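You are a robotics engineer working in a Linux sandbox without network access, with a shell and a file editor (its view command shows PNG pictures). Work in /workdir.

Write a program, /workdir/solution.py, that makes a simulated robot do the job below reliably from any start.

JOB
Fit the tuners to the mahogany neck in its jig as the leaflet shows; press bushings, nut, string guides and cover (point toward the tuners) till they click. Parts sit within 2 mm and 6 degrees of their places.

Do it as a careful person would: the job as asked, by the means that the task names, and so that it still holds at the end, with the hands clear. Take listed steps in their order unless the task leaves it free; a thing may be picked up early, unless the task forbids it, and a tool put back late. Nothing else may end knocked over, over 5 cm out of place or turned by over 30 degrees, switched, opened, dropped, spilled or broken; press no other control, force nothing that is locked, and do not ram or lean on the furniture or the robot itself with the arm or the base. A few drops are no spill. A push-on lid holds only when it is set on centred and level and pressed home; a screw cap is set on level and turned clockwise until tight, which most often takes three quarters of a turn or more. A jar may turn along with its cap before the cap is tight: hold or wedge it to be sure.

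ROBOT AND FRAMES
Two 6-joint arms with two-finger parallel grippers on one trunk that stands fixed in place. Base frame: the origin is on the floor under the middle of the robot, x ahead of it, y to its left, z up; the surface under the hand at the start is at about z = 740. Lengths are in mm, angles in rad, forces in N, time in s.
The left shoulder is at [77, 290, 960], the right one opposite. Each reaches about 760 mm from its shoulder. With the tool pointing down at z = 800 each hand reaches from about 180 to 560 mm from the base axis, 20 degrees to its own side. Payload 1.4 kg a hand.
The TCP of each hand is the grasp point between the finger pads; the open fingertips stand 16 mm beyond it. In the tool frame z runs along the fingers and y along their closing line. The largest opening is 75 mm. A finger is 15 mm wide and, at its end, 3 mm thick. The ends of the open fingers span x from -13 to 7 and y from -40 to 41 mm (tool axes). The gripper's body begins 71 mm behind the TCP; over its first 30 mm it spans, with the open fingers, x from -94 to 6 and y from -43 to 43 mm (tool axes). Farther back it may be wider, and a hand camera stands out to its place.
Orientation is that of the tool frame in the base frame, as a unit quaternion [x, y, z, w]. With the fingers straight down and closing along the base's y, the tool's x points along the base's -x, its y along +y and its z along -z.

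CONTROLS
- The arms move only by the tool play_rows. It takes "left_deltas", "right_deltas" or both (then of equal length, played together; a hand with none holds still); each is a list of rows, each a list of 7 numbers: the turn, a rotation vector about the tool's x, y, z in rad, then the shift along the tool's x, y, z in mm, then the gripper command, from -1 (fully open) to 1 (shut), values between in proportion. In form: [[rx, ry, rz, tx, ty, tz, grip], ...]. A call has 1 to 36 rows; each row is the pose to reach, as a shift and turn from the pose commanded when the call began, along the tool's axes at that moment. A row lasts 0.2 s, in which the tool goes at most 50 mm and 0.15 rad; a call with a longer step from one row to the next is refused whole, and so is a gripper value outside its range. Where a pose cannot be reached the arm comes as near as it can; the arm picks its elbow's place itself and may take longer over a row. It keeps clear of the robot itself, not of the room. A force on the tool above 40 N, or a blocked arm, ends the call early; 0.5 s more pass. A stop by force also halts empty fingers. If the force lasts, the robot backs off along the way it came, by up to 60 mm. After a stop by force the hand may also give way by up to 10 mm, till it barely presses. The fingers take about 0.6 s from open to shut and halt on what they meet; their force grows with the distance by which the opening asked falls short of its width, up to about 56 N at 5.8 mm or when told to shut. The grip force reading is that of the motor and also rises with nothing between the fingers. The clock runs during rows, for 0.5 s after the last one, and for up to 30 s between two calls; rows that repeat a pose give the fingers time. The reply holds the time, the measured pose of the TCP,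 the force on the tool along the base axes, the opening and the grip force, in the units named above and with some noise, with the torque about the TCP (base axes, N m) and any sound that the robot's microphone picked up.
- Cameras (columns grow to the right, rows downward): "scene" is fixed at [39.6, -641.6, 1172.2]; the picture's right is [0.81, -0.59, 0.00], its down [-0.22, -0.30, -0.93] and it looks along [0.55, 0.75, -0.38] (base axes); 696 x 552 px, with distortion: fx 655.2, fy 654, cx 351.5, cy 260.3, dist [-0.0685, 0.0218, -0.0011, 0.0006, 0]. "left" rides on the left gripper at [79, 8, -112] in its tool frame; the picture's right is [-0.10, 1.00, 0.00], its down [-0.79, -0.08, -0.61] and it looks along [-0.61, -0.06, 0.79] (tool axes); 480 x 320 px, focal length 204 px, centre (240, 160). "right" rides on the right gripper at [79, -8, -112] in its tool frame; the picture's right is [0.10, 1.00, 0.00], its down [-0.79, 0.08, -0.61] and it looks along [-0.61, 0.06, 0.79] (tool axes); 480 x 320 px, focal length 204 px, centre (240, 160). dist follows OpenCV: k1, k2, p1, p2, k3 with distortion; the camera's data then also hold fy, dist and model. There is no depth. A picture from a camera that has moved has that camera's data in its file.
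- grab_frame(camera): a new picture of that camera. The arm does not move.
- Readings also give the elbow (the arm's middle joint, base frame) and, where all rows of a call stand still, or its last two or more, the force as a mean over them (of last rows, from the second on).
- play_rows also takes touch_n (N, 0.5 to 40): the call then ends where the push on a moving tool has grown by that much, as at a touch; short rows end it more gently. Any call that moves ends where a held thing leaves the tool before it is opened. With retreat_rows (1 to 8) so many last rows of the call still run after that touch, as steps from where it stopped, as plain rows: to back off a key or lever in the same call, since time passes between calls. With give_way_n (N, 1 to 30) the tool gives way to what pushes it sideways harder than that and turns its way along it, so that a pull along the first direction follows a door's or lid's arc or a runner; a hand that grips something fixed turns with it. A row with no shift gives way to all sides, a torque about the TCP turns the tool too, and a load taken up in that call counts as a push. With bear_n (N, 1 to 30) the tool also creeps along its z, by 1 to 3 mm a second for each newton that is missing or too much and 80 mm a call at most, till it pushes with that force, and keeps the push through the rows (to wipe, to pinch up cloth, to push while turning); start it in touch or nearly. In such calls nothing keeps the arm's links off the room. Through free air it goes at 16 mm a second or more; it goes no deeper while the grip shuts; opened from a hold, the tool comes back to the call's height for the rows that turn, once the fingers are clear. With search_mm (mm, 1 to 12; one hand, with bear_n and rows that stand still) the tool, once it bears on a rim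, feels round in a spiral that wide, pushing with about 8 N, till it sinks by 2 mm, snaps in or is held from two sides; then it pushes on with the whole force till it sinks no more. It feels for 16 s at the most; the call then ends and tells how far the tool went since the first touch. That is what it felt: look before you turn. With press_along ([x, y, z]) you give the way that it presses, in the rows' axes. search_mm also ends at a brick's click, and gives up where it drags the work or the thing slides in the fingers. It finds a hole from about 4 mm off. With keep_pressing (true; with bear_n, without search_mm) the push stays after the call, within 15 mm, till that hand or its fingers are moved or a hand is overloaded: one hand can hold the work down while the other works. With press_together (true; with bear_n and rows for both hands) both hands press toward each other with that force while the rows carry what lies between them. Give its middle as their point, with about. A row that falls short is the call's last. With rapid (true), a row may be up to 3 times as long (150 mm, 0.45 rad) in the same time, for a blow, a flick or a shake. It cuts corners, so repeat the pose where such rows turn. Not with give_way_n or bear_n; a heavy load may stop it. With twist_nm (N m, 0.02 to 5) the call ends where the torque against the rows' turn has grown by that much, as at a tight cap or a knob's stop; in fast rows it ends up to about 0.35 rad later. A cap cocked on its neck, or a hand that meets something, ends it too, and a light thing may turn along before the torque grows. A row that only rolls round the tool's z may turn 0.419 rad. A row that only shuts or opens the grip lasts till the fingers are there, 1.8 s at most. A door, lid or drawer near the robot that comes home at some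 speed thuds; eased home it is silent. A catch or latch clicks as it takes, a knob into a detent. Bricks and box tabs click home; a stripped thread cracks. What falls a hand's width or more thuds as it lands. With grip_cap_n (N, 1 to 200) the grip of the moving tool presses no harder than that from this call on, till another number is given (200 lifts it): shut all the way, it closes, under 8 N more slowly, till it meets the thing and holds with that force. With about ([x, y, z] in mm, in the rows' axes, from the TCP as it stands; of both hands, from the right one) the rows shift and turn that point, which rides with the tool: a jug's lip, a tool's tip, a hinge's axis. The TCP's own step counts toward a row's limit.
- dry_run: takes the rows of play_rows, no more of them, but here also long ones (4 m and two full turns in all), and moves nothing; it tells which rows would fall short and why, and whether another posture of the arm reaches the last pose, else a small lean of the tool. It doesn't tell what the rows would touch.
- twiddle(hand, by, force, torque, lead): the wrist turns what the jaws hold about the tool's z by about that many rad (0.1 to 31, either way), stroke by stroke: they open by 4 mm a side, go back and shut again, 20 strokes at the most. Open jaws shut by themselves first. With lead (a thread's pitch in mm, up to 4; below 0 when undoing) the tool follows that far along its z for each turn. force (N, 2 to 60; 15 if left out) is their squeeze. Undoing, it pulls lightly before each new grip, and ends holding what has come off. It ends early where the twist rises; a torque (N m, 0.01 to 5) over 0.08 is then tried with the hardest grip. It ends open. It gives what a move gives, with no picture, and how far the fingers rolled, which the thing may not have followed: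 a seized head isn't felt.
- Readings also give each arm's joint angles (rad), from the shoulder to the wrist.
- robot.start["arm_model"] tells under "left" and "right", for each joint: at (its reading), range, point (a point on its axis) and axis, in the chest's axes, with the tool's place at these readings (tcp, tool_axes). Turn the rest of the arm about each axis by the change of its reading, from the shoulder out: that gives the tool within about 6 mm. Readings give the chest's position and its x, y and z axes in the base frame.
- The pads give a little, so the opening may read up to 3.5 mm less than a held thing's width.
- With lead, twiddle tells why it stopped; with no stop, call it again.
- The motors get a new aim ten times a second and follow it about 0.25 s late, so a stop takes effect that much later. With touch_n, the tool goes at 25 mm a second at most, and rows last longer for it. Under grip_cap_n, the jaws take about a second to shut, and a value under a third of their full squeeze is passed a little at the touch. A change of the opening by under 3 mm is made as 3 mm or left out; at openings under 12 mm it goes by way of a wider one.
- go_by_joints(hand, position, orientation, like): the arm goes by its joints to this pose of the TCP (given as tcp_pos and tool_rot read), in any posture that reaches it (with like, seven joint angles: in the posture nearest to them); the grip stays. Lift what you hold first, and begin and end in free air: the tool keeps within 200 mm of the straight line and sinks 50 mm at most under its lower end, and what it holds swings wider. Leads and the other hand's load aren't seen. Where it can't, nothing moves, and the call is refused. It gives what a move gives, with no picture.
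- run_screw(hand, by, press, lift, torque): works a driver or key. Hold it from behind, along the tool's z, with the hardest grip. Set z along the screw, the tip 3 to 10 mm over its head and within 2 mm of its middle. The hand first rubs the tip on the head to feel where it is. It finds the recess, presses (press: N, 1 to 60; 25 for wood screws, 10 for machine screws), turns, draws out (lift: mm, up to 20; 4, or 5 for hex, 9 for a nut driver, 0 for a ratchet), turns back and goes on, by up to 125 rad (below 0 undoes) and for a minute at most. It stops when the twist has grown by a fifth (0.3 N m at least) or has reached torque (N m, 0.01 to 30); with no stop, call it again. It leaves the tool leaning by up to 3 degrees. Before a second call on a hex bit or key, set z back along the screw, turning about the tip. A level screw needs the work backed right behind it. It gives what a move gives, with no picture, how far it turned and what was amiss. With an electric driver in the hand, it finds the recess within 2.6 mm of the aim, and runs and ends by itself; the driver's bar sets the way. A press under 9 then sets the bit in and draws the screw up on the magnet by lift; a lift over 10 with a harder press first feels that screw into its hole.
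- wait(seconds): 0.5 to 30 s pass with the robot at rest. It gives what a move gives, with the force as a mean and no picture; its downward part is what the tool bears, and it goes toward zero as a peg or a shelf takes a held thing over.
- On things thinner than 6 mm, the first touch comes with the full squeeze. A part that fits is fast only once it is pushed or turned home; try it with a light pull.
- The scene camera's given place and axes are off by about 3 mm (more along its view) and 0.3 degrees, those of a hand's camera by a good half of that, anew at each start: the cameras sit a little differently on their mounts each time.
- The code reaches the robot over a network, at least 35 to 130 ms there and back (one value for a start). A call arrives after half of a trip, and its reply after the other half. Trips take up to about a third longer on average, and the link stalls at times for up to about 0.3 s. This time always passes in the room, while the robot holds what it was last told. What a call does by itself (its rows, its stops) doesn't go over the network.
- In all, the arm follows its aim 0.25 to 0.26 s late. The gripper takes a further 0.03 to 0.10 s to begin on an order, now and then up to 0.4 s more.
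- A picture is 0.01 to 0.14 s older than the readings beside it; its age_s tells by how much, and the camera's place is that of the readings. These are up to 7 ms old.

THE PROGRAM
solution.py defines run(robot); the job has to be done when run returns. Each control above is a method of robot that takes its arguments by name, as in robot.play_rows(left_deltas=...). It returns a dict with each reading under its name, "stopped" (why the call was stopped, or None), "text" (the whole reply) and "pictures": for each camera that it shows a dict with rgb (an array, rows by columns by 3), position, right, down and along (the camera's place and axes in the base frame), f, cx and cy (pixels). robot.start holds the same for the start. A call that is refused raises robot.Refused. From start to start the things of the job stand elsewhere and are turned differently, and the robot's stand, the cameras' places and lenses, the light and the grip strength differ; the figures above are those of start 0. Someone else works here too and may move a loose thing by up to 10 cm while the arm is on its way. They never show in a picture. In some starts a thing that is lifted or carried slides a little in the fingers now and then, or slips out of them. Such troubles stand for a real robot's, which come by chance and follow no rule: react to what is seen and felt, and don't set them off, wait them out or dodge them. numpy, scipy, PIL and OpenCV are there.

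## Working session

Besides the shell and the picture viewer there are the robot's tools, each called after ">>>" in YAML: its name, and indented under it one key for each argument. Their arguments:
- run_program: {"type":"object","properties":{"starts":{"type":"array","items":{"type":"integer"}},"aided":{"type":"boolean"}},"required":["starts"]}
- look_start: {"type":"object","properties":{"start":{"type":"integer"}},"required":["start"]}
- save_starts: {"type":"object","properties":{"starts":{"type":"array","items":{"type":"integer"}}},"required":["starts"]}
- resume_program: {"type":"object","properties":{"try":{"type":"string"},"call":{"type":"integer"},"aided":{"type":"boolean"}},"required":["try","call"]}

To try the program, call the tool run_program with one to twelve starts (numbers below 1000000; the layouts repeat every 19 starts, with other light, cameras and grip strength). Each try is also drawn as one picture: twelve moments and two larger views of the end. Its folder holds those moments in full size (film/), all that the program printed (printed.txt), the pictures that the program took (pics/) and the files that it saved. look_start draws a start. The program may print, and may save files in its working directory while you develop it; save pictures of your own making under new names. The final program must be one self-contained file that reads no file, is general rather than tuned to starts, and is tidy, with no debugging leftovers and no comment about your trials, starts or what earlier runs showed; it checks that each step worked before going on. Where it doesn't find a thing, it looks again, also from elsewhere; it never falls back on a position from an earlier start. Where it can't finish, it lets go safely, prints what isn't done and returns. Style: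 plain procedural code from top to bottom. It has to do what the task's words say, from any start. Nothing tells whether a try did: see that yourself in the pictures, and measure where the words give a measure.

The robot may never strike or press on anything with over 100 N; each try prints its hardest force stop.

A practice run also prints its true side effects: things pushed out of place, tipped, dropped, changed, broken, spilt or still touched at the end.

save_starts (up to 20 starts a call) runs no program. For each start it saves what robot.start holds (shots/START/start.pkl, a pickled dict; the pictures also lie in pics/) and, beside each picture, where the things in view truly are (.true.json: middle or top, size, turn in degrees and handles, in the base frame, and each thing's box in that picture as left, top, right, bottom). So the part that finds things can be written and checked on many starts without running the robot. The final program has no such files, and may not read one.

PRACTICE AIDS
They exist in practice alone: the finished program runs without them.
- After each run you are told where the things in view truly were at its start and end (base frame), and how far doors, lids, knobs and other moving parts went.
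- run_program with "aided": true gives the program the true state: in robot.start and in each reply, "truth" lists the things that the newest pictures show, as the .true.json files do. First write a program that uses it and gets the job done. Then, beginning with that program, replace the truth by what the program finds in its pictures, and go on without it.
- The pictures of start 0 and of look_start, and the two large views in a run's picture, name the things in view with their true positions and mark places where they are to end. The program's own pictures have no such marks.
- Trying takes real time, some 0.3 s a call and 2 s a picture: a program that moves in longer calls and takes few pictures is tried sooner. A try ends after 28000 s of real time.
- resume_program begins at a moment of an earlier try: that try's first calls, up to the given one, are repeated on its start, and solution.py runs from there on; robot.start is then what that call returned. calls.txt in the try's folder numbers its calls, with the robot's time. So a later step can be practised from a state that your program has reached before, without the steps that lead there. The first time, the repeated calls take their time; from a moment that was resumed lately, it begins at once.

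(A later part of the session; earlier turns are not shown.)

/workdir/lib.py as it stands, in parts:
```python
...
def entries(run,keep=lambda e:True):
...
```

View /workdir/runs/047_start0/film.png

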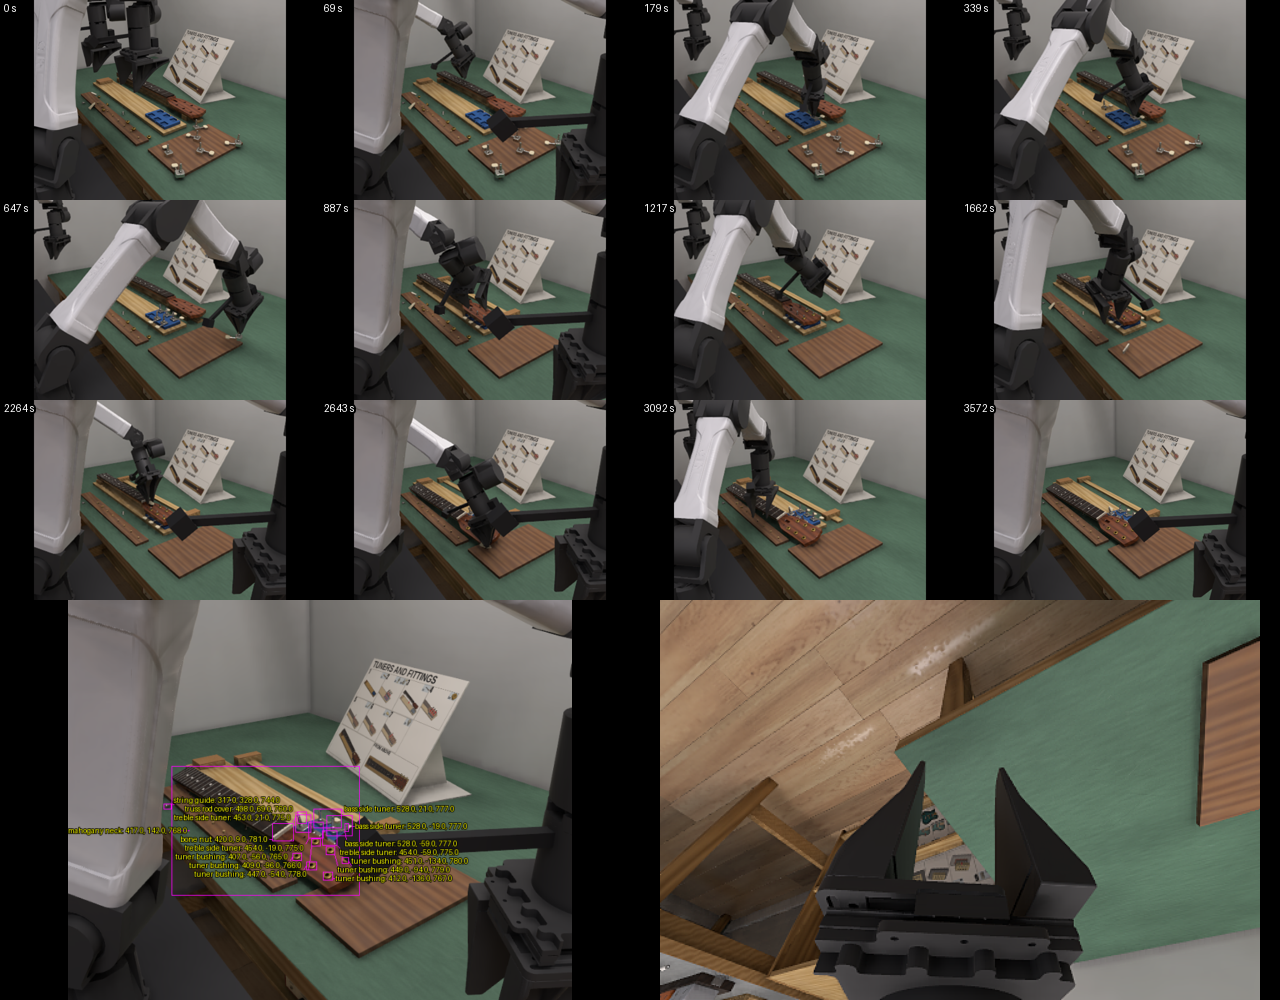

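```bash
cd /workdir && grep -v 'nudge\|settle\|stops so far: [0-9]*$' runs/047_start0/log.txt | grep -n 'checkpoint\|setback\|lost' | cut -c1-150; grep -v 'nudge\|settle' runs/047_start0/log.txt | awk '$1>1830 && $1<2150' | cut -c1-220 | head -120
```

```text
2:91 checkpoint name=the survey
40:246 setback trouble=the far tuner won't go into its place
56:327 checkpoint name=a tuner
68:391 checkpoint name=a tuner
79:444 checkpoint name=a tuner
88:494 checkpoint name=a tuner
97:537 checkpoint name=a tuner
106:583 checkpoint name=a tuner
139:706 setback trouble=the neck doesn't lie true
156:793 checkpoint name=the neck
157:793 checkpoint name=mounted
180:896 checkpoint name=a bushing
197:981 checkpoint name=a bushing
216:1063 checkpoint name=a bushing
236:1160 checkpoint name=a bushing
253:1237 checkpoint name=a bushing
272:1322 checkpoint name=a bushing
331:1578 checkpoint name=a nut
344:1661 setback trouble=the cover doesn't sit in its place
387:1850 setback trouble=the cover won't go into its place
428:2035 setback trouble=the cover won't go into its place
461:2220 setback trouble=the cover doesn't sit in its place
483:2358 setback trouble=the cover doesn't sit in its place
486:2378 setback trouble=the cover isn't where it was
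489:2486 setback trouble=no loose cover is in sight
496:2626 setback trouble=no loose cover is in sight
504:2777 setback trouble=no loose cover is in sight
513:2940 setback trouble=no loose cover is in sight
1834 tap aim=[-1.9  1.3  0. ] before=[-1.7  0.6  0.2] off=[-2.1  1.8  3.4]
1839 tap aim=[ 0.5 -2.3  0. ] before=[-1.4 -0.1  0.6] off=[-0.6 -1.6  2.3]
1840 sink z=1.75
1844 tap aim=[1.2 2.1 0. ] before=[0.1 0.3 0.5] off=[0.9 2.6 2.1]
1845 sink z=0.81
1849 tap aim=[-2.3 -0.7  0. ] before=[-0.1 -0.5 -0.4] off=[-0.8 -2.6  1.4]
1850 sink z=1.14
1850 setback trouble=the cover won't go into its place
1858 held view=m94/3 part=<cover [ -99.4 -148.3  763.8] t2 c0.85 e0.47> change=[-0.6 -0.4 -0.2  0.5 -0.8  1.3] slid=False other=(np.float64(0.47), np.float64(0.57))
1862 aside off=[-0.4  0.4 -0.1 -0.1  0.4  1.7] part=<cover [-100. -148.  749.] t0 c0.00 e0.00>
1874 measure views=m49/41,m129/16 part=<cover [  0.4  78.2 782.9] t8 c-0.75 e0.21> off=[ 6.7 -4.5 -0.6 -0.   3.5  4.5]
1885 inspect views=m138/28,m120/12 part=<cover [-100.1 -147.6  750.7] t1 c0.00 e1.00> found=<cover [ -99.8 -147.   749.4] t0 c0.95 e0.69>
1888 plan move=hand=left width=20.80 direct=True cost=3.32
1893 before view=m99/6 part=<cover [ -99.7 -147.4  749.4] t0 c0.79 e0.63> change=[-0.   0.1  0.4  0.1 -0.4 -0. ]
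1900 shut miss=[ 0.5  0.8 -0.1  0.3 -0.2 -0.6] width=18.40
1908 held view=m136/20 part=<cover [  2.4  74.1 791.5] t0 c0.78 e0.55> change=[ 0.4 -0.1 -0.1  0.  -0.6  0.5] slid=False other=(np.float64(0.55), np.float64(0.62))
1913 tap aim=[0. 0. 0.] before=[-0.8  0.3 -1.1] off=[-0.1  0.7  0.8]
1914 sink z=0.76
1918 tap aim=[-0.  0.  0.] before=[ 0.6 -0.  -0.3] off=[ 2.1 -1.4  3.4]
1923 tap aim=[ 0.  -0.5  0. ] before=[-1.2  0.2 -0.8] off=[ 1.3 -1.6  3.4]
1928 tap aim=[0.4 0.6 0. ] before=[-0.2  1.4  0.1] off=[1.7 0.4 3. ]
1932 tap aim=[-0.9 -0.2  0. ] before=[-0.2  0.6 -0.3] off=[-0.9  0.4  2.8]
1937 tap aim=[ 0.8 -0.5  0. ] before=[-1.   0.1 -0.2] off=[ 1.3 -1.1  3.5]
1940 tap aim=[-0.3  1.1  0. ] before=[ 0.2 -0.3  0.1] off=[1.7 0.5 3. ]
1945 tap aim=[-0.6 -1.1  0. ] before=[ 0.5 -0.9  1.3] off=[ 2.3 -2.1  3.6]
1949 tap aim=[1.2 0.5 0. ] before=[0.4 0.3 0.1] off=[ 5.2 -0.7  3.4]
1953 tap aim=[-1.3  0.5  0. ] before=[-0.4 -0.3  0.5] off=[-1.8  0.2  2.4]
1958 tap aim=[ 0.6 -1.4  0. ] before=[-0.3  0.6 -1.4] off=[ 3.7 -2.1  3.1]
1963 tap aim=[0.5 1.5 0. ] before=[ 1.5 -0.3  0.3] off=[0.3 1.4 0.3]
1964 sink z=0.34
1969 tap aim=[-1.4 -0.8  0. ] before=[-0.8 -0.9  0.6] off=[-2.2 -1.1  3.8]
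1974 tap aim=[ 1.7 -0.4  0. ] before=[ 1.5 -0.3  1.1] off=[ 1.4 -0.9  2.8]
1978 tap aim=[-1.   1.5  0. ] before=[-0.2 -0.3  0.1] off=[0.4 0.9 2.3]
1983 tap aim=[-0.2 -1.9  0. ] before=[-0.3 -1.   0.5] off=[-0.6 -2.   2.7]
1988 tap aim=[1.5 1.2 0. ] before=[0.8 0.3 0.1] off=[0.6 1.2 1.7]
1989 sink z=0.52
1994 tap aim=[-2.   0.1  0. ] before=[-0.1  0.3  0. ] off=[-1.  -0.5  2.5]
1999 tap aim=[ 1.5 -1.5  0. ] before=[ 0.2 -0.6 -0.3] off=[ 3.1 -2.2  3.5]
2004 tap aim=[-0.1  2.1  0. ] before=[-1.1  1.4 -1.2] off=[-0.6  2.3  2. ]
2005 sink z=0.72
2010 tap aim=[-1.4 -1.7  0. ] before=[-1.2 -0.1  0.3] off=[-0.4 -2.9  2.9]
2015 tap aim=[2.2 0.3 0. ] before=[-0.1  0.7 -0.5] off=[2.5 1.1 3.1]
2020 tap aim=[-1.9  1.3  0. ] before=[-1.1  0.8 -0.5] off=[-0.1  0.8  1.3]
2021 sink z=1.03
2024 tap aim=[ 0.5 -2.3  0. ] before=[ 0.3 -0.4 -0.4] off=[ 0.9 -3.1  1.8]
2025 sink z=1.80
2030 tap aim=[1.2 2.1 0. ] before=[ 1.1  0.9 -0. ] off=[2.9 2.8 2.3]
2035 tap aim=[-2.3 -0.7  0. ] before=[-2.2 -1.  -0.8] off=[-2.6 -2.2  3.2]
2035 setback trouble=the cover won't go into its place
2041 held view=m92/1 part=<cover [-100.1 -146.9  763.3] t0 c0.87 e0.53> change=[ 0.  -0.1 -0.2  0.2 -0.   1.7] slid=False other=(np.float64(0.53), np.float64(0.48))
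2044 aside off=[-0.1 -0.3  0.2 -0.5  0.2  2.4] part=<cover [-100. -148.  749.] t0 c0.00 e0.00>
2057 measure views=m53/45,m125/14 part=<cover [ -0.7  72.5 780.9] t14 c-0.69 e0.09> off=[-3.6 13.7 -1.5 -1.  -2.2  2.5]
2068 inspect views=m144/26,m116/15 part=<cover [-100.5 -147.8  751.4] t0 c0.00 e1.00> found=<cover [-100.1 -147.   749.4] t0 c0.96 e0.67>
2071 plan move=hand=left width=20.80 direct=True cost=3.31
2076 before view=m95/5 part=<cover [-100.  -147.5  749.4] t0 c0.82 e0.61> change=[ 0.1  0.2  0.2  0.1 -0.4 -0. ]
2083 shut miss=[ 0.2 -0.2  0.3 -0.4 -0.4  0.6] width=17.80
2091 held view=m155/32 part=<cover [ -0.9  75.9 789.7] t1 c0.67 e0.62> change=[-0.2  0.1  0.1  0.1 -0.1 -0.2] slid=False other=(np.float64(0.62), np.float64(0.63))
2094 tap aim=[0. 0. 0.] before=[ 0.5 -0.4 -0.1] off=[ 3.1 -1.8  3.3]
2099 tap aim=[-0.  0.  0.] before=[-0.3  0.2 -0.2] off=[-0.5  0.   3.2]
2104 tap aim=[ 0.  -0.5  0. ] before=[ 1.3 -1.  -0.1] off=[ 2.1 -0.6  3. ]
2108 tap aim=[0.4 0.6 0. ] before=[-0.6 -0.2 -0.2] off=[2.4 0.6 3.4]
2113 tap aim=[-0.9 -0.2  0. ] before=[-0.6 -0.7  0.3] off=[ 1.5 -1.9  2.9]
2117 tap aim=[ 0.8 -0.5  0. ] before=[ 0.1  0.5 -0.8] off=[ 2.2 -1.4  3.5]
2122 tap aim=[-0.3  1.1  0. ] before=[-1.3  0.8 -0.5] off=[-0.5  0.5  2.2]
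2123 sink z=2.23
2127 tap aim=[-0.6 -1.1  0. ] before=[ 0.4  0.3 -0.6] off=[ 0.6 -1.8  2.8]
2132 tap aim=[1.2 0.5 0. ] before=[0.4 0.9 0.8] off=[0.7 1.2 1.1]
2133 sink z=0.85
2136 tap aim=[-1.3  0.5  0. ] before=[0.  0.6 0.5] off=[0.  0.8 0.7]
2137 sink z=-0.43
2149 measure views=m46/39,m123/15 part=<cover [  0.1  76.9 780. ] t2 c0.88 e0.73> off=[ 0.5  1.6  1.1 -0.3  2.3  1.6]
```

```bash
cd /workdir && grep -v 'nudge\|settle' runs/047_start0/log.txt | awk '$1>2136 && $1<2500' | grep -v ' tap \| sink ' | cut -c1-220 | head -50; echo; grep -v 'nudge\|settle' runs/047_start0/log.txt | awk '$1>1578 && $1<1720' | cut -c1-200; cat > t10.py <<'E'
import sys;from lib import *
run=sys.argv[1];name=sys.argv[2];lo=int(sys.argv[3]) if len(sys.argv)>3 else 0;hi=int(sys.argv[4]) if len(sys.argv)>4 else 1e9
last=None
for e in entries(run,lambda e:lo<=e['call']<=hi):
    r=[(t['centre'],t.get('turn',t.get('turn_deg')),t.get('tilt')) for t in e.get('truth') or [] if name in t['name']]
    if r and r!=last: print(e['call'],e['what'],r);last=r
E
python t10.py 047_start0 mahog 1500
```

```text
2149 measure views=m46/39,m123/15 part=<cover [  0.1  76.9 780. ] t2 c0.88 e0.73> off=[ 0.5  1.6  1.1 -0.3  2.3  1.6]
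2170 measure views=m63/54,m128/11,m230/34,m112/18 part=<cover [  0.1  76.6 780. ] t1 c0.85 e0.68> off=[ 0.2  1.3  1.1 -0.2  2.   1.6]
2170 pressplan hand=left cost=-0.07 yaw=330 pitch=25
2182 touch view=m92/36 part=<cover [  0.1  76.6 780. ] t1 c0.00 e1.00> miss=[ 0.7 -0.6 -0.4]
2183 press force=5 read=[-2.5  1.5  5.7] moved=[ 0.2  0.1 -0.1 -0.4 -0.2 -1. ]
2184 press force=10 read=[-1.3  1.1 10.7] moved=[ 0.3  0.2 -0.1 -0.5  0.2 -2. ]
2185 press force=15 read=[ 0.  -0.9 14.8] moved=[ 0.5  0.4 -0.1 -1.2  1.  -2.9]
2186   >> play_rows heard: snap
2186 press force=20 read=[-1.   0.4 20.7] moved=[ 0.8  0.8 -0.1 -2.1  2.  -4.9]
2199 measure views=m43/35,m124/11 part=<cover [  0.4  77.1 778.8] t1 c0.91 e0.56> off=[-0.2  1.2  0.9  0.1  2.4  0.4]
2220 measure views=m53/44,m122/12,m227/30,m109/13 part=<cover [  0.3  76.9 778.8] t1 c0.87 e0.59> off=[-0.3  0.8  1.  -0.   2.2  0.4]
2220 setback trouble=the cover doesn't sit in its place
2222 plan move=hand=left width=18.00 direct=True cost=6.06
2226 before view=m143/11 part=<cover [  0.5  77.  778.8] t1 c0.98 e0.46> change=[ 0.3 -0.1 -0.3  0.2  0.2 -0. ]
2233 shut miss=[ 0.2  0.4  0.2  0.2 -0.1 -0. ] width=14.60
2237   >> play_rows heard: pop
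2240 held view=m62/0 part=<cover [ -99.9 -148.6  761.9] t7 c0.32 e0.31> change=[-0.3 -0.4 -0.4  0.8 -0.6 -1. ] slid=False other=(np.float64(0.31), np.float64(0.36))
2244 aside off=[-0.3 -0.6  0.2  1.8 -3.1  5.7] part=<cover [ -99.6 -148.6  750.3] t7 c0.00 e0.00>
2259 inspect views=m123/0,m62/0 part=<cover [ -97.9 -151.7  756.1] t8 c0.00 e1.00> found=<cover [ -95.9 -149.2  753.8] t54 c0.88 e0.63>
2260 plan move=hand=right width=36.10 direct=False cost=9.70
2265 before view=m165/1 part=<cover [ -95.2 -148.7  753.8] t54 c0.66 e0.68> change=[ 0.1 -0.1  0.   0.7  0.4 -0. ]
2271 shut miss=[-0.1 -0.1 -0.1 -0.2 -0.9 -0.3] width=34.70
2278 held view=m123/0 part=<cover [ -99.9 -147.   761.5] t4 c0.93 e0.73> change=[ 0.5 -0.5 -0.  -0.3 -0.3  0.2] slid=False other=(np.float64(0.73), np.float64(0.76))
2282 aside off=[-0.6  0.6  0.  -3.6 -2.9  6.1] part=<cover [ -99.7 -147.7  749.2] t4 c0.00 e0.00>
2294 inspect views=m89/0,m68/0 part=<cover [-103.4 -150.7  755.3] t3 c0.00 e1.00> found=<cover [-105.  -153.9  749.4] t0 c0.95 e0.67>
2297 plan move=hand=left width=20.80 direct=True cost=3.42
2302 before view=m49/0 part=<cover [-105.  -154.3  749.4] t0 c0.81 e0.59> change=[-0.1 -0.1 -0.4 -0.1 -0.3 -0. ]
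2309 shut miss=[0.9 0.5 0.2 0.4 0.4 1.4] width=18.40
2317 held view=m55/0 part=<cover [  1.1  74.7 791.8] t0 c0.82 e0.38> change=[-0.1  0.1  0.2  0.1 -0.9  1.2] slid=False other=(np.float64(0.38), np.float64(0.42))
2337 measure views=m49/0,m73/0 part=<cover [  1.2  74.2 779.4] t8 c-0.50 e0.18> off=[-1.7  8.1  4.4  0.7 -0.6  1. ]
2358 measure views=m49/1,m81/0,m74/0,m89/0 part=<cover [ -0.7  74.2 780.3] t13 c-0.29 e0.12> off=[-1.4 13.   3.2 -1.2 -0.6  1.9]
2358 setback trouble=the cover doesn't sit in its place
2368 measure views=m50/0,m72/0 part=<cover [ -1.7  74.8 781.7] t14 c-0.48 e0.17> off=[-2.2 14.   2.2 -2.2 -0.1  3.3]
2378 inspect views=m78/1,m70/5 part=<cover [  3.7  73.1 785.2] t0 c0.00 e1.00> found=<near tuner [ -7.5  75.1 801. ] t104 c0.84 e0.14>
2378 setback trouble=the cover isn't where it was
2475 recount views=m35/0,m0/0,m0/0,m0/0,m40/6,m68/0,m76/6,m86/0,m97/0,m58/0,m90/1,m70/2,m135/2,m142/0,m114/0,m68/0,m30/0,m13/0,m161/0 found=<near tuner [-21.9  56.  806.9] t108 c0.78 e0.16>,<far tuner [-16.2   8.7 805. ]
2486 measure views=m51/2,m78/0 part=<cover [ -1.1  72.9 781.4] t16 c-0.47 e0.17> off=[-4.3 15.3 -1.  -1.9 -2.1  3. ]
2486 setback trouble=no loose cover is in sight
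2496 inspect views=m96/6,m64/0 part=<far tuner [-88.1 404.6 746.5] t37 c0.66 e0.14> found=<near tuner [-89.7 418.  746.4] t16 c0.68 e0.14>

1588 inspect views=m127/0,m164/51 part=<cover [-159.2  278.2  746.5] t38 c0.83 e0.53> found=<cover [-159.   276.6  746.2] t40 c0.74 e0.64>
1589 plan move=hand=left width=18.00 direct=True cost=10.45
1594 before view=m110/0 part=<cover [-159.6  276.5  746.1] t40 c0.63 e0.79> change=[-0.1  0.2 -0.1 -0.6 -0.1 -0.1]
1601 shut miss=[-0.   1.1  0.1 -1.2  0.2 -0.7] width=14.90
1608 held view=m121/8 part=<cover [ -1.4  75.3 791.9] t0 c0.60 e0.72> change=[-0.2  0.   0.1 -0.1 -0.2 -0.5] slid=False other=(np.float64(0.72), np.float64(0.72))
1613 tap aim=[0. 0. 0.] before=[-0.7  1.1 -2.3] off=[ 0.3 -0.6  3.1]
1617 tap aim=[-0.  0.  0.] before=[ 0.4 -0.3  0.4] off=[ 1.4 -0.9  2.6]
1622 tap aim=[ 0.  -0.5  0. ] before=[ 0.6 -0.8  1.4] off=[ 3.2 -1.4  3.4]
1627 tap aim=[0.4 0.6 0. ] before=[-0.5  0.7 -6.4] off=[-0.4  1.3 -2. ]
1628 sink z=-1.49
1640 measure views=m52/43,m109/8 part=<cover [  0.   76.6 779.8] t1 c0.92 e0.63> off=[ 0.4  1.4 -0.2 -0.3  2.   1.4]
1661 measure views=m40/34,m115/13,m225/29,m106/14 part=<cover [  0.2  76.9 779.8] t1 c0.86 e0.59> off=[-0.5 -0.7  0.  -0.1  2.3  1.4]
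1661 setback trouble=the cover doesn't sit in its place
1663 plan move=hand=left width=20.80 direct=True cost=4.50
1667 before view=m148/22 part=<cover [  0.3  76.9 779.8] t1 c0.82 e0.61> change=[-0.6  0.   0.   0.1 -0.1  0. ]
1674 shut miss=[-0.3  0.2  0.1  0.2  0.7  0.2] width=17.80
1681 held view=m96/2 part=<cover [-100.4 -147.5  760.5] t2 c0.65 e0.50> change=[ 0.7  0.4  0.1  0.4 -0.6  0.3] slid=False other=(np.float64(0.5), np.float64(0.5))
1685 aside off=[ 1.1  0.4 -0.1  0.3 -1.   0.2] part=<cover [ -99.8 -148.3  749.7] t3 c0.00 e0.00>
1699 inspect views=m139/22,m116/13 part=<cover [ -99.6 -149.3  749.9] t2 c0.00 e1.00> found=<cover [-100.2 -148.7  749.5] t0 c0.96 e0.68>
1702 plan move=hand=left width=20.80 direct=True cost=3.33
1707 before view=m94/3 part=<cover [-100.1 -148.7  749.5] t0 c0.83 e0.62> change=[ 0.1  0.   0.1  0.1 -0.  -0. ]
1713 shut miss=[ 0.9  0.1  0.1  0.5  0.9 -0.3] width=18.70
1504 tap [([492.0, 221.0, 783.0], None, 0)]
2240 held [([422.0, 143.0, 768.0], None, 19)]
2244 aside [([422.0, 142.0, 768.0], None, 19)]
2259 inspect [([418.0, 142.0, 768.0], None, 19)]
2260 plan [([418.0, 143.0, 768.0], None, 18)]
2265 before [([418.0, 142.0, 768.0], None, 19)]
2294 inspect [([417.0, 142.0, 768.0], None, 18)]
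2297 plan [([417.0, 142.0, 768.0], None, 19)]
```

```bash
cd /workdir && python t10.py 047_start0 cover 1600 2230; python t10.py 047_start0 nut 1300 2230; python t10.py 047_start0 "tuner bushing" 2190 2200;  grep -n 'cover' src/c_bench.py src/d_parts.py src/g_plan.py; grep -v 'nudge\|settle' runs/047_start0/log.txt | awk '$1>1322 && $1<1580' | cut -c1-200
```

```text
1601 shut [([332.0, 259.0, 751.0], None, 40)]
1608 held [([490.0, 55.0, 797.0], None, 1)]
1613 tap [([492.0, 54.0, 789.0], None, 1)]
1617 tap [([493.0, 54.0, 789.0], None, 1)]
1622 tap [([494.0, 54.0, 790.0], None, 1)]
1627 tap [([492.0, 57.0, 785.0], None, 2)]
1628 sink [([492.0, 57.0, 785.0], None, 1)]
1640 measure [([492.0, 57.0, 784.0], None, 0)]
1674 shut [([492.0, 56.0, 784.0], None, 0)]
1681 held [([393.0, -167.0, 765.0], None, 2)]
1685 aside [([393.0, -168.0, 754.0], None, 2)]
1699 inspect [([393.0, -169.0, 754.0], None, 0)]
1713 shut [([394.0, -169.0, 754.0], None, 3)]
1721 held [([493.0, 53.0, 795.0], None, 3)]
1726 tap [([493.0, 54.0, 789.0], None, 2)]
1730 tap [([493.0, 53.0, 789.0], None, 2)]
1735 tap [([491.0, 54.0, 789.0], None, 3)]
1740 tap [([490.0, 55.0, 788.0], None, 4)]
1745 tap [([492.0, 53.0, 789.0], None, 5)]
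1750 tap [([492.0, 53.0, 789.0], None, 3)]
1755 tap [([494.0, 54.0, 789.0], None, 3)]
1760 tap [([489.0, 53.0, 789.0], None, 3)]
1765 tap [([494.0, 55.0, 789.0], None, 4)]
1769 tap [([490.0, 55.0, 789.0], None, 3)]
1774 tap [([492.0, 53.0, 789.0], None, 3)]
1779 tap [([495.0, 55.0, 789.0], None, 3)]
1784 tap [([491.0, 53.0, 788.0], None, 3)]
1785 sink [([491.0, 53.0, 788.0], None, 4)]
1790 tap [([493.0, 54.0, 788.0], None, 3)]
1795 tap [([494.0, 55.0, 789.0], None, 4)]
1800 tap [([491.0, 52.0, 788.0], None, 5)]
1805 tap [([492.0, 55.0, 788.0], None, 5)]
1810 tap [([493.0, 53.0, 789.0], None, 4)]
1815 tap [([492.0, 53.0, 788.0], None, 4)]
1821 tap [([492.0, 56.0, 787.0], None, 4)]
1827 tap [([492.0, 52.0, 788.0], None, 4)]
1829 tap [([496.0, 54.0, 789.0], None, 5)]
1834 tap [([490.0, 57.0, 790.0], None, 5)]
1839 tap [([491.0, 52.0, 788.0], None, 5)]
1844 tap [([493.0, 57.0, 789.0], None, 5)]
1845 sink [([492.0, 57.0, 787.0], None, 5)]
1849 tap [([491.0, 51.0, 788.0], None, 5)]
1858 held [([394.0, -168.0, 767.0], None, 6)]
1862 aside [([393.0, -167.0, 754.0], None, 5)]
1874 measure [([394.0, -167.0, 754.0], None, 0)]
1900 shut [([395.0, -168.0, 754.0], None, 2)]
1908 held [([494.0, 55.0, 795.0], None, 2)]
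1913 tap [([492.0, 56.0, 786.0], None, 2)]
1918 tap [([494.0, 54.0, 789.0], None, 2)]
1923 tap [([493.0, 53.0, 789.0], None, 3)]
1928 tap [([493.0, 55.0, 788.0], None, 4)]
1932 tap [([491.0, 55.0, 788.0], None, 3)]
1937 tap [([493.0, 54.0, 789.0], None, 3)]
1940 tap [([493.0, 55.0, 789.0], None, 2)]
1945 tap [([494.0, 53.0, 789.0], None, 2)]
1949 tap [([497.0, 54.0, 789.0], None, 3)]
1953 tap [([490.0, 55.0, 789.0], None, 2)]
1958 tap [([495.0, 53.0, 789.0], None, 2)]
1963 tap [([492.0, 56.0, 786.0], None, 3)]
1969 tap [([489.0, 53.0, 789.0], None, 4)]
1974 tap [([493.0, 54.0, 788.0], None, 3)]
1978 tap [([492.0, 55.0, 788.0], None, 3)]
1983 tap [([491.0, 52.0, 789.0], None, 4)]
1988 tap [([493.0, 56.0, 788.0], None, 5)]
1989 sink [([492.0, 56.0, 786.0], None, 4)]
1994 tap [([491.0, 54.0, 788.0], None, 3)]
1999 tap [([495.0, 52.0, 789.0], None, 3)]
2004 tap [([491.0, 57.0, 788.0], None, 4)]
2005 sink [([492.0, 57.0, 787.0], None, 5)]
2010 tap [([491.0, 52.0, 788.0], None, 5)]
2015 tap [([494.0, 56.0, 789.0], None, 4)]
2020 tap [([492.0, 56.0, 787.0], None, 4)]
2021 sink [([492.0, 56.0, 787.0], None, 5)]
2024 tap [([493.0, 52.0, 789.0], None, 5)]
2025 sink [([493.0, 51.0, 789.0], None, 5)]
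2030 tap [([495.0, 57.0, 789.0], None, 5)]
2035 tap [([489.0, 52.0, 790.0], None, 5)]
2041 held [([393.0, -167.0, 766.0], None, 6)]
2044 aside [([393.0, -167.0, 755.0], None, 6)]
2057 measure [([393.0, -167.0, 754.0], None, 0)]
2091 held [([491.0, 55.0, 793.0], None, 1)]
2094 tap [([495.0, 53.0, 789.0], None, 0)]
2099 tap [([491.0, 55.0, 788.0], None, 2)]
2104 tap [([494.0, 54.0, 789.0], None, 1)]
2108 tap [([494.0, 55.0, 789.0], None, 2)]
2113 tap [([493.0, 53.0, 789.0], None, 1)]
2117 tap [([494.0, 54.0, 789.0], None, 1)]
2122 tap [([491.0, 56.0, 788.0], None, 1)]
2123 sink [([492.0, 55.0, 788.0], None, 2)]
2127 tap [([492.0, 53.0, 788.0], None, 1)]
2132 tap [([492.0, 56.0, 787.0], None, 2)]
2136 tap [([492.0, 56.0, 786.0], None, 2)]
2137 sink [([492.0, 56.0, 785.0], None, 2)]
2149 measure [([492.0, 56.0, 784.0], None, 0)]
2199 measure [([492.0, 56.0, 783.0], None, 0)]
1305 touch [([395.0, 410.0, 742.0], None, 90)]
1342 shut [([395.0, 409.0, 743.0], None, 90)]
1349 held [([389.0, -163.0, 764.0], None, 81)]
1351 aside [([393.0, -163.0, 752.0], None, 81)]
1365 inspect [([393.0, -163.0, 751.0], None, 90)]
1377 shut [([393.0, -162.0, 752.0], None, 90)]
1385 held [([393.0, -165.0, 763.0], None, 12)]
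1389 aside [([395.0, -167.0, 754.0], None, 21)]
1402 inspect [([395.0, -169.0, 754.0], None, 0)]
1444 shut [([396.0, -170.0, 754.0], None, 0)]
1451 held [([494.0, 85.0, 810.0], None, 1)]
1456 tap [([494.0, 87.0, 799.0], None, 1)]
1462 tap [([492.0, 86.0, 799.0], None, 1)]
1467 tap [([492.0, 87.0, 799.0], None, 1)]
1470 tap [([492.0, 88.0, 801.0], None, 0)]
1475 tap [([492.0, 86.0, 798.0], None, 1)]
1479 tap [([497.0, 85.0, 799.0], None, 0)]
1484 tap [([492.0, 87.0, 799.0], None, 1)]
1489 tap [([493.0, 85.0, 803.0], None, 1)]
1494 tap [([494.0, 87.0, 799.0], None, 1)]
1499 tap [([493.0, 87.0, 799.0], None, 1)]
1504 tap [([495.0, 84.0, 798.0], None, 0)]
1505 sink [([496.0, 83.0, 798.0], None, 0)]
1508 tap [([493.0, 87.0, 801.0], None, 1)]
1513 tap [([491.0, 86.0, 798.0], None, 1)]
1517 tap [([493.0, 86.0, 798.0], None, 1)]
1541 measure [([492.0, 87.0, 796.0], None, 0)]
1578 measure [([492.0, 87.0, 795.0], None, 0)]
2199 measure [([471.0, -17.0, 783.0], None, 0), ([471.0, 23.0, 783.0], None, 0), ([513.0, -57.0, 783.0], None, 0), ([513.0, -17.0, 783.0], None, 0), ([513.0, 23.0, 783.0], None, 0), ([471.0, -57.0, 783.0], None, 0)]
src/d_parts.py:128:    cover = [block(DARK, 0, 0, 3.7, 10.65, 0, 6.1),
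src/d_parts.py:140:        "cover": shape(cover, (0, 0, 7.5), 1.7, weight=(0, 0, 6), spins=1, colour=IVORY, scatter=6,
src/g_plan.py:62:             "cover": [((0, -3, 7.5), along_y, 36.1, (1, 2.2, 3, 3.8)), ((0, 5, 7.5), along_x, 20.8, (1, 2.2, 3, 3.8)),
1332 inspect views=m295/67,m136/84 part=<nut [-102.   426.8  742.5] t90 c0.72 e0.58> found=<nut [-101.6  426.3  742.7] t90 c0.81 e0.62>
1332 slots lead=0.28
1333 plan move=hand=left width=43.00 direct=False cost=23.08
1338 before view=m139/39 part=<nut [-101.7  426.1  742.7] t90 c0.33 e0.62> change=[-0.  -0.2  0.1 -0.1 -0.2 -0. ]
1342 shut miss=[ 0.2 -0.3  0.1  1.1  0.3  0.4] width=41.80
1349 held view=m55/0 part=<nut [-102.2 -142.8  763.7] t82 c0.66 e0.72> change=[ 0.7  0.2  0.   0.3 -1.2  0.4] slid=False other=(np.float64(0.72), np.float64(0.73))
1351 aside off=[ 0.2  0.1 -0.1  0.5 -1.2  0.4] part=<nut [-100.3 -143.2  751.4] t81 c0.00 e0.00>
1365 inspect views=m129/18,m110/13 part=<nut [ -99.8 -144.4  751.9] t81 c0.00 e1.00> found=<nut [-100.6 -140.9  751.9] t90 c0.98 e0.49>
1365 slots lead=0.19
1366 plan move=hand=right width=43.00 direct=False cost=14.31
1371 before view=m80/4 part=<nut [-100.2 -141.4  751.9] t91 c0.74 e0.48> change=[ 0.6  0.4 -0.4  0.4 -0.5  0.1]
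1377 shut miss=[-0.2  0.3 -0.5 -0.1  0.3 -0.2] width=41.80
1385 held view=m139/14 part=<nut [ -99.6 -147.6  763.3] t2 c1.01 e0.81> change=[ 8.3  4.8 -0.  -0.8  1.5  3.1] slid=True other=(np.float64(0.43), np.float64(0.81))
1389 aside off=[ 0.  -0.5 -0.4  0.5  0.   4.1] part=<nut [ -98.5 -148.9  749.5] t12 c0.00 e0.00>
1402 inspect views=m132/24,m124/17 part=<nut [ -98.  -148.9  753.6] t12 c0.00 e1.00> found=<nut [ -96.8 -151.5  749.4] t0 c0.85 e0.60>
1402 slots lead=0.12
1427 slots lead=0.43
1430 plan move=hand=left width=43.00 direct=True cost=2.87
1436 before view=m91/0 part=<nut [ -97.  -151.   749.4] t0 c0.21 e0.59> change=[-0.1 -0.1  0.3 -0.2  0.5 -0. ]
1444 shut miss=[-0.4 -0.1 -0.2  0.2 -0.6 -0.4] width=41.80
1451 held view=m156/39 part=<nut [  1.6 102.5 805.6] t1 c0.99 e0.56> change=[-0.2  0.1  0.  -0.  -2.   0.8] slid=False other=(np.float64(0.56), np.float64(0.68))
1456 tap aim=[0. 0. 0.] before=[ 1.2  0.9 -0.4] off=[1.8 1.  4.3]
1457 sink z=4.22
1462 tap aim=[-0.  0.  0.] before=[-1.  -1.1  0. ] off=[ 1.1 -0.2  4.4]
1467 tap aim=[ 0.  -0.5  0. ] before=[-1.2  1.3 -1.3] off=[ 0.1 -0.3  4.5]
1470 tap aim=[0.4 0.6 0. ] before=[-0.2  0.6  0.9] off=[0.5 0.8 6. ]
1475 tap aim=[-0.9 -0.2  0. ] before=[ 1.8 -1.6  2.4] off=[-0.2 -0.5  3.1]
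1476 sink z=2.98
1479 tap aim=[ 0.8 -0.5  0. ] before=[-0.4  0.  -0.5] off=[ 4.8 -1.4  4.7]
1484 tap aim=[-0.3  1.1  0. ] before=[-0.6  0.4  0.1] off=[0.9 0.  4.6]
1489 tap aim=[-0.6 -1.1  0. ] before=[-0.2 -0.9  2.5] off=[ 1.7 -1.5  8.2]
1494 tap aim=[1.2 0.5 0. ] before=[-0.4  0.2 -0.4] off=[2.4 0.2 4. ]
1499 tap aim=[-1.3  0.5  0. ] before=[-0.8  0.2 -0.1] off=[ 1.2 -0.4  4.5]
1504 tap aim=[ 0.6 -1.4  0. ] before=[ 0.4  0.4 -0.2] off=[ 3.9 -2.5  3.5]
1505 sink z=2.94
1508 tap aim=[0.5 1.5 0. ] before=[ 0.5 -0.2 -0.4] off=[1.5 1.  5.7]
1513 tap aim=[-1.4 -0.8  0. ] before=[-0.7  0.4  0.4] off=[ 0.  -0.8  3.4]
1514 sink z=3.33
1517 tap aim=[ 1.7 -0.4  0. ] before=[-0.6  0.3 -0.9] off=[ 1.2 -0.8  2.9]
1518 sink z=2.77
1521 inhand view=m148/31 part=<nut [  1.1 104.5 794.1] t1 c0.00 e0.00>
1522 press force=5 read=[-1.3 -0.8  5.1] moved=[ 0.2 -0.   0.1  0.1 -0.1 -0.7]
1523 press force=10 read=[-0.7 -0.4 10.8] moved=[ 0.4  0.1  0.3  0.1  0.7 -1.7]
1524 press force=15 read=[ 0.9 -0.9 15.7] moved=[ 0.6  0.3  0.4 -0.3  1.1 -3.2]
1525 press force=20 read=[-0.7 -0.8 20.9] moved=[ 0.7  0.7  0.7 -1.   1.2 -4.2]
1526 press force=24 read=[-0.3 -0.2 24.6] moved=[ 0.9  1.2  1.  -3.2  2.6 -6.4]
1527 press force=28 read=[-0.7 -1.2 25.5] moved=[  1.3   2.    1.   -5.7   3.1 -11.1]
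1528 press force=31 read=[ 0.1 -0.4 28.8] moved=[  1.5   2.2   1.1  -6.    4.1 -12.1]
1529   >> play_rows stopped in row 4 (left hand): the arm was blocked (hand on something outside); the commanded pose is now the measured one
1529 press force=34 read=[1.  0.2 4. ] moved=[-0.8  1.3  1.3 -0.6 -2.4 -1.1]
1541 measure views=m108/20,m80/80 part=<nut [  0.1 104.2 791.5] t2 c0.11 e0.72> off=[ 1.7 -0.  -0.1 -0.4  0.3  0.9]
1541 pressplan hand=left cost=-0.13 yaw=330 pitch=20
1562 touch view=m139/70 part=<nut [  0.1 104.2 791.5] t2 c0.00 e1.00> miss=[-0.8  0.8 -0.3]
1563 press force=5 read=[-2.   1.3  4.3] moved=[ 0.1 -0.1 -0.1  0.7  0.2 -1.1]
1564 press force=10 read=[ 0.7  0.1 10.5] moved=[ 0.3  0.  -0.1  0.1  0.3 -1.9]
1565   >> play_rows heard: snap
1565 press force=15 read=[-2.8  1.1 15.9] moved=[ 0.5  0.1 -0.  -0.2  1.  -3.8]
1578 measure views=m99/15,m185/133 part=<nut [  0.6 104.  790.1] t1 c0.24 e0.72> off=[-0.6 -0.2 -0.1  0.5 -0.  -0.4]
1578 checkpoint name=a nut
```

```bash
cd /workdir && cat src/g_plan.py
```

```text
# ---------------------------------------------------------------- choosing grips

def gripper_points():
    """Points on the lower part of a finger (y from its inner face), on its upper part, and on the body."""
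    def finger(levels, spacing):
        rows = []
        for z in levels:
            low, high, thick = (np.interp(-z, -FINGER_SECTIONS[:, 0], FINGER_SECTIONS[:, k]) for k in (1, 2, 3))
            across = np.linspace(low, high, int((high - low) / spacing) + 2)
            rows += [(x, y, z) for x in across for y in ((0, thick) if x in (low, high) or z == 16 else (thick,))]
        return np.array(rows)

    body = [(x, y, z) for x in (-94, 20) for y in (-43, -21, 0, 21, 43) for z in (-71, -101, -190)]
    body += [(79 + x, y, -112 + z) for x, z in ((15, 13), (-13, 15), (18, -18)) for y in (-24, -8, 8, 24)]
    return finger((16, 13, 10, 6, 2, -2, -6), 4), finger((-11, -18, -25, -33, -42, -51, -60), 14), np.array(body)


LOWER_FINGER, UPPER_FINGER, BODY_POINTS = gripper_points()
OPENING = 7.0  # by this much the fingers stand wider than a part as they come and go


def grip_choices(kind, holds):
    """Tool poses in a part's frame. A hold is (its centre, the fingers' closing lines, its width, depths in the pads)."""
    tools, widths, costs = [], [], []
    for centre, lines, width, depths in holds:
        spots = np.array([(x, 0, 16 - depth) for x in (-2.5, 0.5, 3.3) for depth in depths] + [(x, 0, 16 - depths[0]) for x in (-4.2, 4.8)])
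        inside = np.minimum(16 - spots[:, 2], np.minimum(6 - spots[:, 0], 0.8 * (spots[:, 0] + 5) + 0.6 * (16 - spots[:, 2])))
        for line in lines:
            for pitch in np.arange(-180, 180, 6) * DEG:
                rotation = turn(line) @ pointing_down(0, pitch)
                frames = pose(rotation, centre - spots @ rotation.T)
                x, y, z = np.moveaxis(apply(inverse(frames), S.shapes[kind].skin[:, :3]), -1, 0)
                fouled = (abs(y) > width / 2 + 0.3) & (abs(y) < width / 2 + 11 + 0.2 * (16 - z)) & (z < 17.5) & (x < 7.5) & (x > -6.5 - 0.8 * (16 - z))
                clear = ~fouled.any(1)
                tools += list(frames[clear])
                widths += [width] * clear.sum()
                costs += list(0.25 * np.maximum(4.2 - inside[clear], 0) ** 2 + 0.02 * abs(spots[clear, 0] - 0.5))
    tools, widths = np.array(tools), np.array(widths)
    return Record(tools=tools, widths=widths, costs=np.array(costs), righting=righting_costs(kind, tools, widths + OPENING))


def righting_costs(kind, tools, openings):
    """For each grip, the cost of standing the part upright on the table with it."""
    up, slack = S.shapes[kind].rests[0]
    if up[2] < 1:
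        return np.inf
    return np.min([table_cost(rested(kind, turn(tools[:, :3, 1] * share * slack * DEG), TABLE * Z) @ tools, openings) + 2.5 * share**2
                   for share in (-1, -0.5, 0, 0.5, 1)], 0)


def part_grips():
    around = np.outer(np.arange(0, 360, 15) * DEG, Z)
    along_x, along_y, along_z = around[6::12], around[::12], np.outer([-90 * DEG, 90 * DEG], X)
    post = [((0, 0, 27), around, 5.8, (7,))]
    holds = {"far tuner": post, "near tuner": post,
             "bushing": [((0, 0, 6.9), around, 14.1, (2.2, 3, 3.8, 5))],
             "guide": [((0, 0, 14.1), around, 11.3, (2.2, 3, 3.8, 5, 7)), ((0, 0, 7.4), around, 7.0, (1.4, 2.2))],
             "nut": [*(((0, 0, z), along_x, 43.0, (1.2, 1.8, 2.6, 3.6, 5)) for z in (3, 4.8, 6.6)),
                     ((0, 0, 8), along_y, 4.9, (1.4, 2.2, 3)), ((0, 0, 4.8), along_z, 9.6, (1.0, 1.6))],
             "cover": [((0, -3, 7.5), along_y, 36.1, (1, 2.2, 3, 3.8)), ((0, 5, 7.5), along_x, 20.8, (1, 2.2, 3, 3.8)),
                       ((0, -7, 7.5), along_x, 18.0, (1, 2.2, 3)), ((0, 0, 2.2), along_y, 21.3, (1.4, 2.2, 3))]}
    return {kind: grip_choices(kind, holds[kind]) for kind in holds}


def map_obstacles(ignored=None):
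    """Heights of the bench and of all parts but one, widened a little and a lot."""
    map_ground()
    heights = S.ground.copy()
    for part in S.parts:
        if part is not ignored:
            points = apply(part.frame, S.shapes[part.kind].skin[:, :3])
            cells = np.clip((points[:, :2] - MAP_CORNER + 0.5).astype(int), 0, np.subtract(MAP_SIZE, 1))
            np.maximum.at(heights, tuple(cells.T), points[:, 2])
    x, y = np.arange(MAP_SIZE[0]) + MAP_CORNER[0], np.arange(MAP_SIZE[1]) + MAP_CORNER[1]
    leaflet = TABLE + np.outer(np.clip(2.4 * (x - 205), 0, 300), y > -105)
    heights = np.maximum(heights, leaflet).astype(np.float32)
    S.obstacles = [cv2.dilate(heights, cv2.getStructuringElement(cv2.MORPH_ELLIPSE, (size, size))) for size in (3, 7, 13)]


def clash_cost(tools, openings, obstacles=None):
    """How close the gripper comes to things in these poses; infinite where it would touch them."""
    def gap(points, heights):
        world = apply(tools.astype(np.float32), points.astype(np.float32))
        return (world[..., 2] - ground_at(world, heights)).min(-1)

    def both(finger):
        points = finger + np.reshape(openings, (-1, 1, 1)) * Y / 2
        return np.concatenate([points, points * [1, -1, 1]], 1)

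    tight, wide, wider = obstacles or S.obstacles
    tips, near = gap(both(LOWER_FINGER), tight), gap(both(LOWER_FINGER), wide)
    rest = np.minimum(gap(both(UPPER_FINGER), wider), gap(BODY_POINTS, wider) - 3)
    cost = 0.5 * np.maximum(1.8 - tips, 0) ** 2 + np.clip(0.5 - near, 0, 2) + 0.04 * np.maximum(8 - rest, 0) ** 2
    return np.where((tips > 0.3) & (rest > 1.5), cost, np.inf)


def tilt_cost(tools):
    """A penalty for tool poses that lean; infinite where they lean too far."""
    lean, roll = np.arccos(np.clip(-tools[:, 2, 2], -1, 1)), abs(tools[:, 2, 1])
    return np.where((lean < 61 * DEG) & (roll < 0.72), 2.2 * lean**2 + 3 * roll**2, np.inf)


def pose_cost(hand, tools, openings):
    """How poorly these tool poses suit the arm and the room round them."""
    costs, openings = tilt_cost(tools), np.broadcast_to(openings, len(tools))
    chosen = np.nonzero(costs < np.inf)[0]
    down = tools[chosen]
    costs[chosen] += reach_cost(hand, down) + 0.3 * np.minimum(reach_cost(hand, shifted(down, 30 * Z)), 10) + body_cost(down)
    chosen = np.nonzero(costs < np.inf)[0]
    costs[chosen] += clash_cost(tools[chosen], openings[chosen])
    return costs


def table_cost(tools, openings):
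    """How poorly these tool poses would do over a bare table."""
    costs = tilt_cost(tools)
    chosen = np.nonzero(costs < np.inf)[0]
    costs[chosen] += clash_cost(tools[chosen], openings[chosen], [np.broadcast_to(TABLE, MAP_SIZE)] * 3)
    return costs


def handiest(tools, openings, costs, count):
    """Those of these tool poses that do best over a bare table, no two of them turned alike."""
    costs = costs + table_cost(tools, openings)
    ranked = np.argsort(costs)[:np.sum(costs < np.inf)]
    first = np.unique(np.round(tools[ranked, :3, :3].reshape(-1, 9) * 12) + 0.0, axis=0, return_index=True)[1]
    return ranked[np.sort(first)[:count]]


def body_cost(tools):
    """A penalty for poses that bring the gripper near the robot's trunk, a wide box in front of the shoulders."""
    balls = np.array([(x, k * y, z, radius) for x, y, z, radius in ((-86, 52, -69, 31), (99, 10, -129, 17), (-16, 30, -49, 53)) for k in (1, -1)])
    points = apply(shifted(tools, S.origin), balls[:, :3])
    points[..., 1] = abs(points[..., 1])
    beyond = points - [143, 418, 863]
    room = (length(np.maximum(beyond, 0)) + np.minimum(beyond.max(-1), 0) - balls[:, 3]).min(-1)
    return np.where(room > -18, (np.maximum(16 - room, 0) / 9) ** 2, np.inf)


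def upright_spin(frame):
    """The same pose of a round part, spun so that its y axis is level."""
    level = np.cross(Z, frame[:3, 2])
    level = unit(level) if length(level) > 1e-4 else Y
    return pose(np.c_[np.cross(level, frame[:3, 2]), level, frame[:3, 2]], frame[:3, 3])


def spun(frame, angles):
    return frame @ pose(turn(np.outer(angles, Z)))


def equal_goals(kind, goal):
    """The poses that are as good as the goal, by the part's symmetry."""
    count = S.shapes[kind].spins or 24
    return spun(goal, np.arange(count) * 2 * np.pi / count)


def unspun(tools):
    """The same grips on a round part, spun so that the fingers close along its y axis."""
    return pose(turn(np.outer(np.arctan2(tools[:, 0, 1], tools[:, 1, 1]), Z))) @ tools


def finishing_costs(hand, kind, goal):
    """For each grip, the least cost of bringing the part to the goal with it."""
    grips = S.grips[kind]
    tools = grips.tools if S.shapes[kind].spins else unspun(grips.tools)
    _, first, back = np.unique(np.round(tools.reshape(-1, 16), 2) + 0.0, axis=0, return_index=True, return_inverse=True)
    return np.min([pose_cost(hand, frame @ tools[first], grips.widths[first] + OPENING) for frame in equal_goals(kind, goal)], 0)[back]


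def pick_costs(hand, part):
    grips = S.grips[part.kind]
    tools = part.frame @ grips.tools
    costs = pose_cost(hand, tools, grips.widths + OPENING) + grips.costs
    for tried_hand, tried in part.failed:
        costs += (tried_hand == hand) * 4 * np.exp(-(length(tools[:, :3, :3] - tried[:3, :3]).sum(1) / 0.9) ** 2)
    return costs


def free_spots(kind, hands, near, count=4):
    """Level, empty places on the bench that suit both of these hands."""
    radius = int(S.shapes[kind].radius if kind.endswith("tuner") else S.shapes[kind].radius + 10)
    disc = cv2.getStructuringElement(cv2.MORPH_ELLIPSE, (2 * radius + 1,) * 2)
    grid = np.array([(x, y, 0.0) for x in range(int(TABLE_FRONT) + radius + 15, 140, 8) for y in range(-300, 420, 8)])
    grid[:, 2] = ground_at(grid)
    even = ground_at(grid, cv2.dilate(S.obstacles[0], disc) - cv2.erode(S.ground, disc)) < 0.5
    spots = grid[even & (grid[:, 2] < 755) & (grid[:, 0] + S.origin[0] > 240)]
    crowding = np.maximum(ground_at(spots, cv2.dilate(S.obstacles[0], np.ones((91, 91)))) - spots[:, 2] - 10, 0)
    costs = crowding / 20 + length(spots[:, :2] - near[:2]) / 250 + 0.7 * (spots[:, 2] > TABLE + 1)
    for hand in hands:
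        outward = np.arctan2(*(spots + S.origin - [60, 300 * SIDE[hand], 0])[:, 1::-1].T)
        options = [pose(turn(np.outer(outward, Z)) @ pointing_down(0, pitch), spots + 25 * Z) for pitch in (0, 0.3, 0.6)]
        costs = costs + np.min([reach_cost(hand, tools) + body_cost(tools) + 1.2 * k for k, tools in enumerate(options)], 0)
    chosen = []
    while len(chosen) < count and costs.min(initial=np.inf) < np.inf:
        chosen.append(spots[costs.argmin()])
        costs[length(spots - chosen[-1]) < 55] = np.inf
    return chosen


def rested(kind, rotations, spot):
    """Poses of a part with these orientations that just touch level ground at a spot."""
    model = S.shapes[kind]
    positions = spot - rotations @ np.array(model.weight, float)
    positions[:, 2] = spot[2] - (rotations[:, 2] @ model.hull.T).min(1)
    return pose(rotations, positions)


def releases(kind, rest, slack, tools, openings, grip_costs):
    """Ways to let a part go within so many degrees of a resting attitude, as (tool poses, which grips, costs)."""
    which = np.arange(len(tools))
    if not S.shapes[kind].spins:
        tools, which = np.vstack([unspun(tools), pose(turn(np.pi * Z)) @ unspun(tools)]), np.tile(which, 2)
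    shares = np.repeat(np.linspace(-1, 1, 9), len(tools))
    tools, which = np.tile(tools, (9, 1, 1)), np.tile(which, 9)
    rotations = turn(tools[:, :3, 1] @ rest.T * shares[:, None] * slack * DEG) @ rest
    placed, costs = rested(kind, rotations, TABLE * Z) @ tools, grip_costs[which] + 2.5 * shares**2
    chosen = handiest(placed, openings[which], costs, 40)
    return placed[chosen], which[chosen], costs[chosen]


def onward_costs(kind, rest, places, finishing):
    """For a part at rest in each of these places, the least cost of taking it to its goal, or of standing it up first."""
    grips, costs = S.grips[kind], np.full(len(places), 22 + 3 * np.arccos(rest[2, 2]))
    tools, openings = rested(kind, rest[None], TABLE * Z) @ grips.tools, grips.widths + OPENING
    for hand in HANDS:
        extra = np.minimum(finishing[hand], 8 + grips.righting) + grips.costs
        for k in handiest(tools, openings, extra, 40):
            costs = np.minimum(costs, extra[k] + pose_cost(hand, places @ tools[k], openings[k]))
    return costs


def staging(hand, kind, tools, openings, grip_costs, goal, finishing):
    """The best way to set a part down for a fresh grip, as (which of these grips, the tool's pose, the cost)."""
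    best = (None, None, np.inf)
    finisher = min(HANDS, key=lambda each: finishing[each].min())
    spots = np.reshape(free_spots(kind, {hand, finisher}, goal[:3, 3]), (-1, 1, 3))
    places = pose(turn(np.outer(np.arange(24) * 15 * DEG, Z)), spots - TABLE * Z).reshape(-1, 4, 4)
    for up, slack in S.shapes[kind].rests if len(places) else []:
        rest = with_up(np.array(up, float))
        options = releases(kind, rest, slack, tools, openings, grip_costs)
        later = onward_costs(kind, rest, places, finishing) if len(options[0]) else None
        for placed, which, cost in zip(*options):
            costs = cost + later + pose_cost(hand, places @ placed, openings[which])
            if costs.min() < best[2]:
                best = (which, places[costs.argmin()] @ placed, costs.min())
    return best


def plan_move(part, goal, detour):
    """Chooses the hand and the grip that bring a part to its goal, or else, at the cost of a detour, a step nearer to it."""
    grips, plans = S.grips[part.kind], []
    costs = {hand: pick_costs(hand, part) for hand in HANDS}
    finishing = {hand: finishing_costs(hand, part.kind, goal) for hand in HANDS}
    for hand in HANDS:
        total = costs[hand] + finishing[hand]
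        plans.append((total.min(), hand, total.argmin(), True))
    for hand in HANDS if min(plans)[0] > detour + 2 else []:
        chosen = np.nonzero(costs[hand] < min(costs[hand].min() + 8, min(plans)[0] - detour))[0]
        if len(chosen):
            which, _, cost = staging(hand, part.kind, grips.tools[chosen], grips.widths[chosen] + OPENING, costs[hand][chosen], goal, finishing)
            if cost < np.inf:
                plans.append((cost + detour, hand, chosen[which], False))
    cost, hand, index, direct = min(plans)
    if cost == np.inf:
        raise Setback(f"there is no way to grip the {part.kind}")
    return Record(hand=hand, grip=grips.tools[index], width=grips.widths[index], direct=direct, cost=cost)
```

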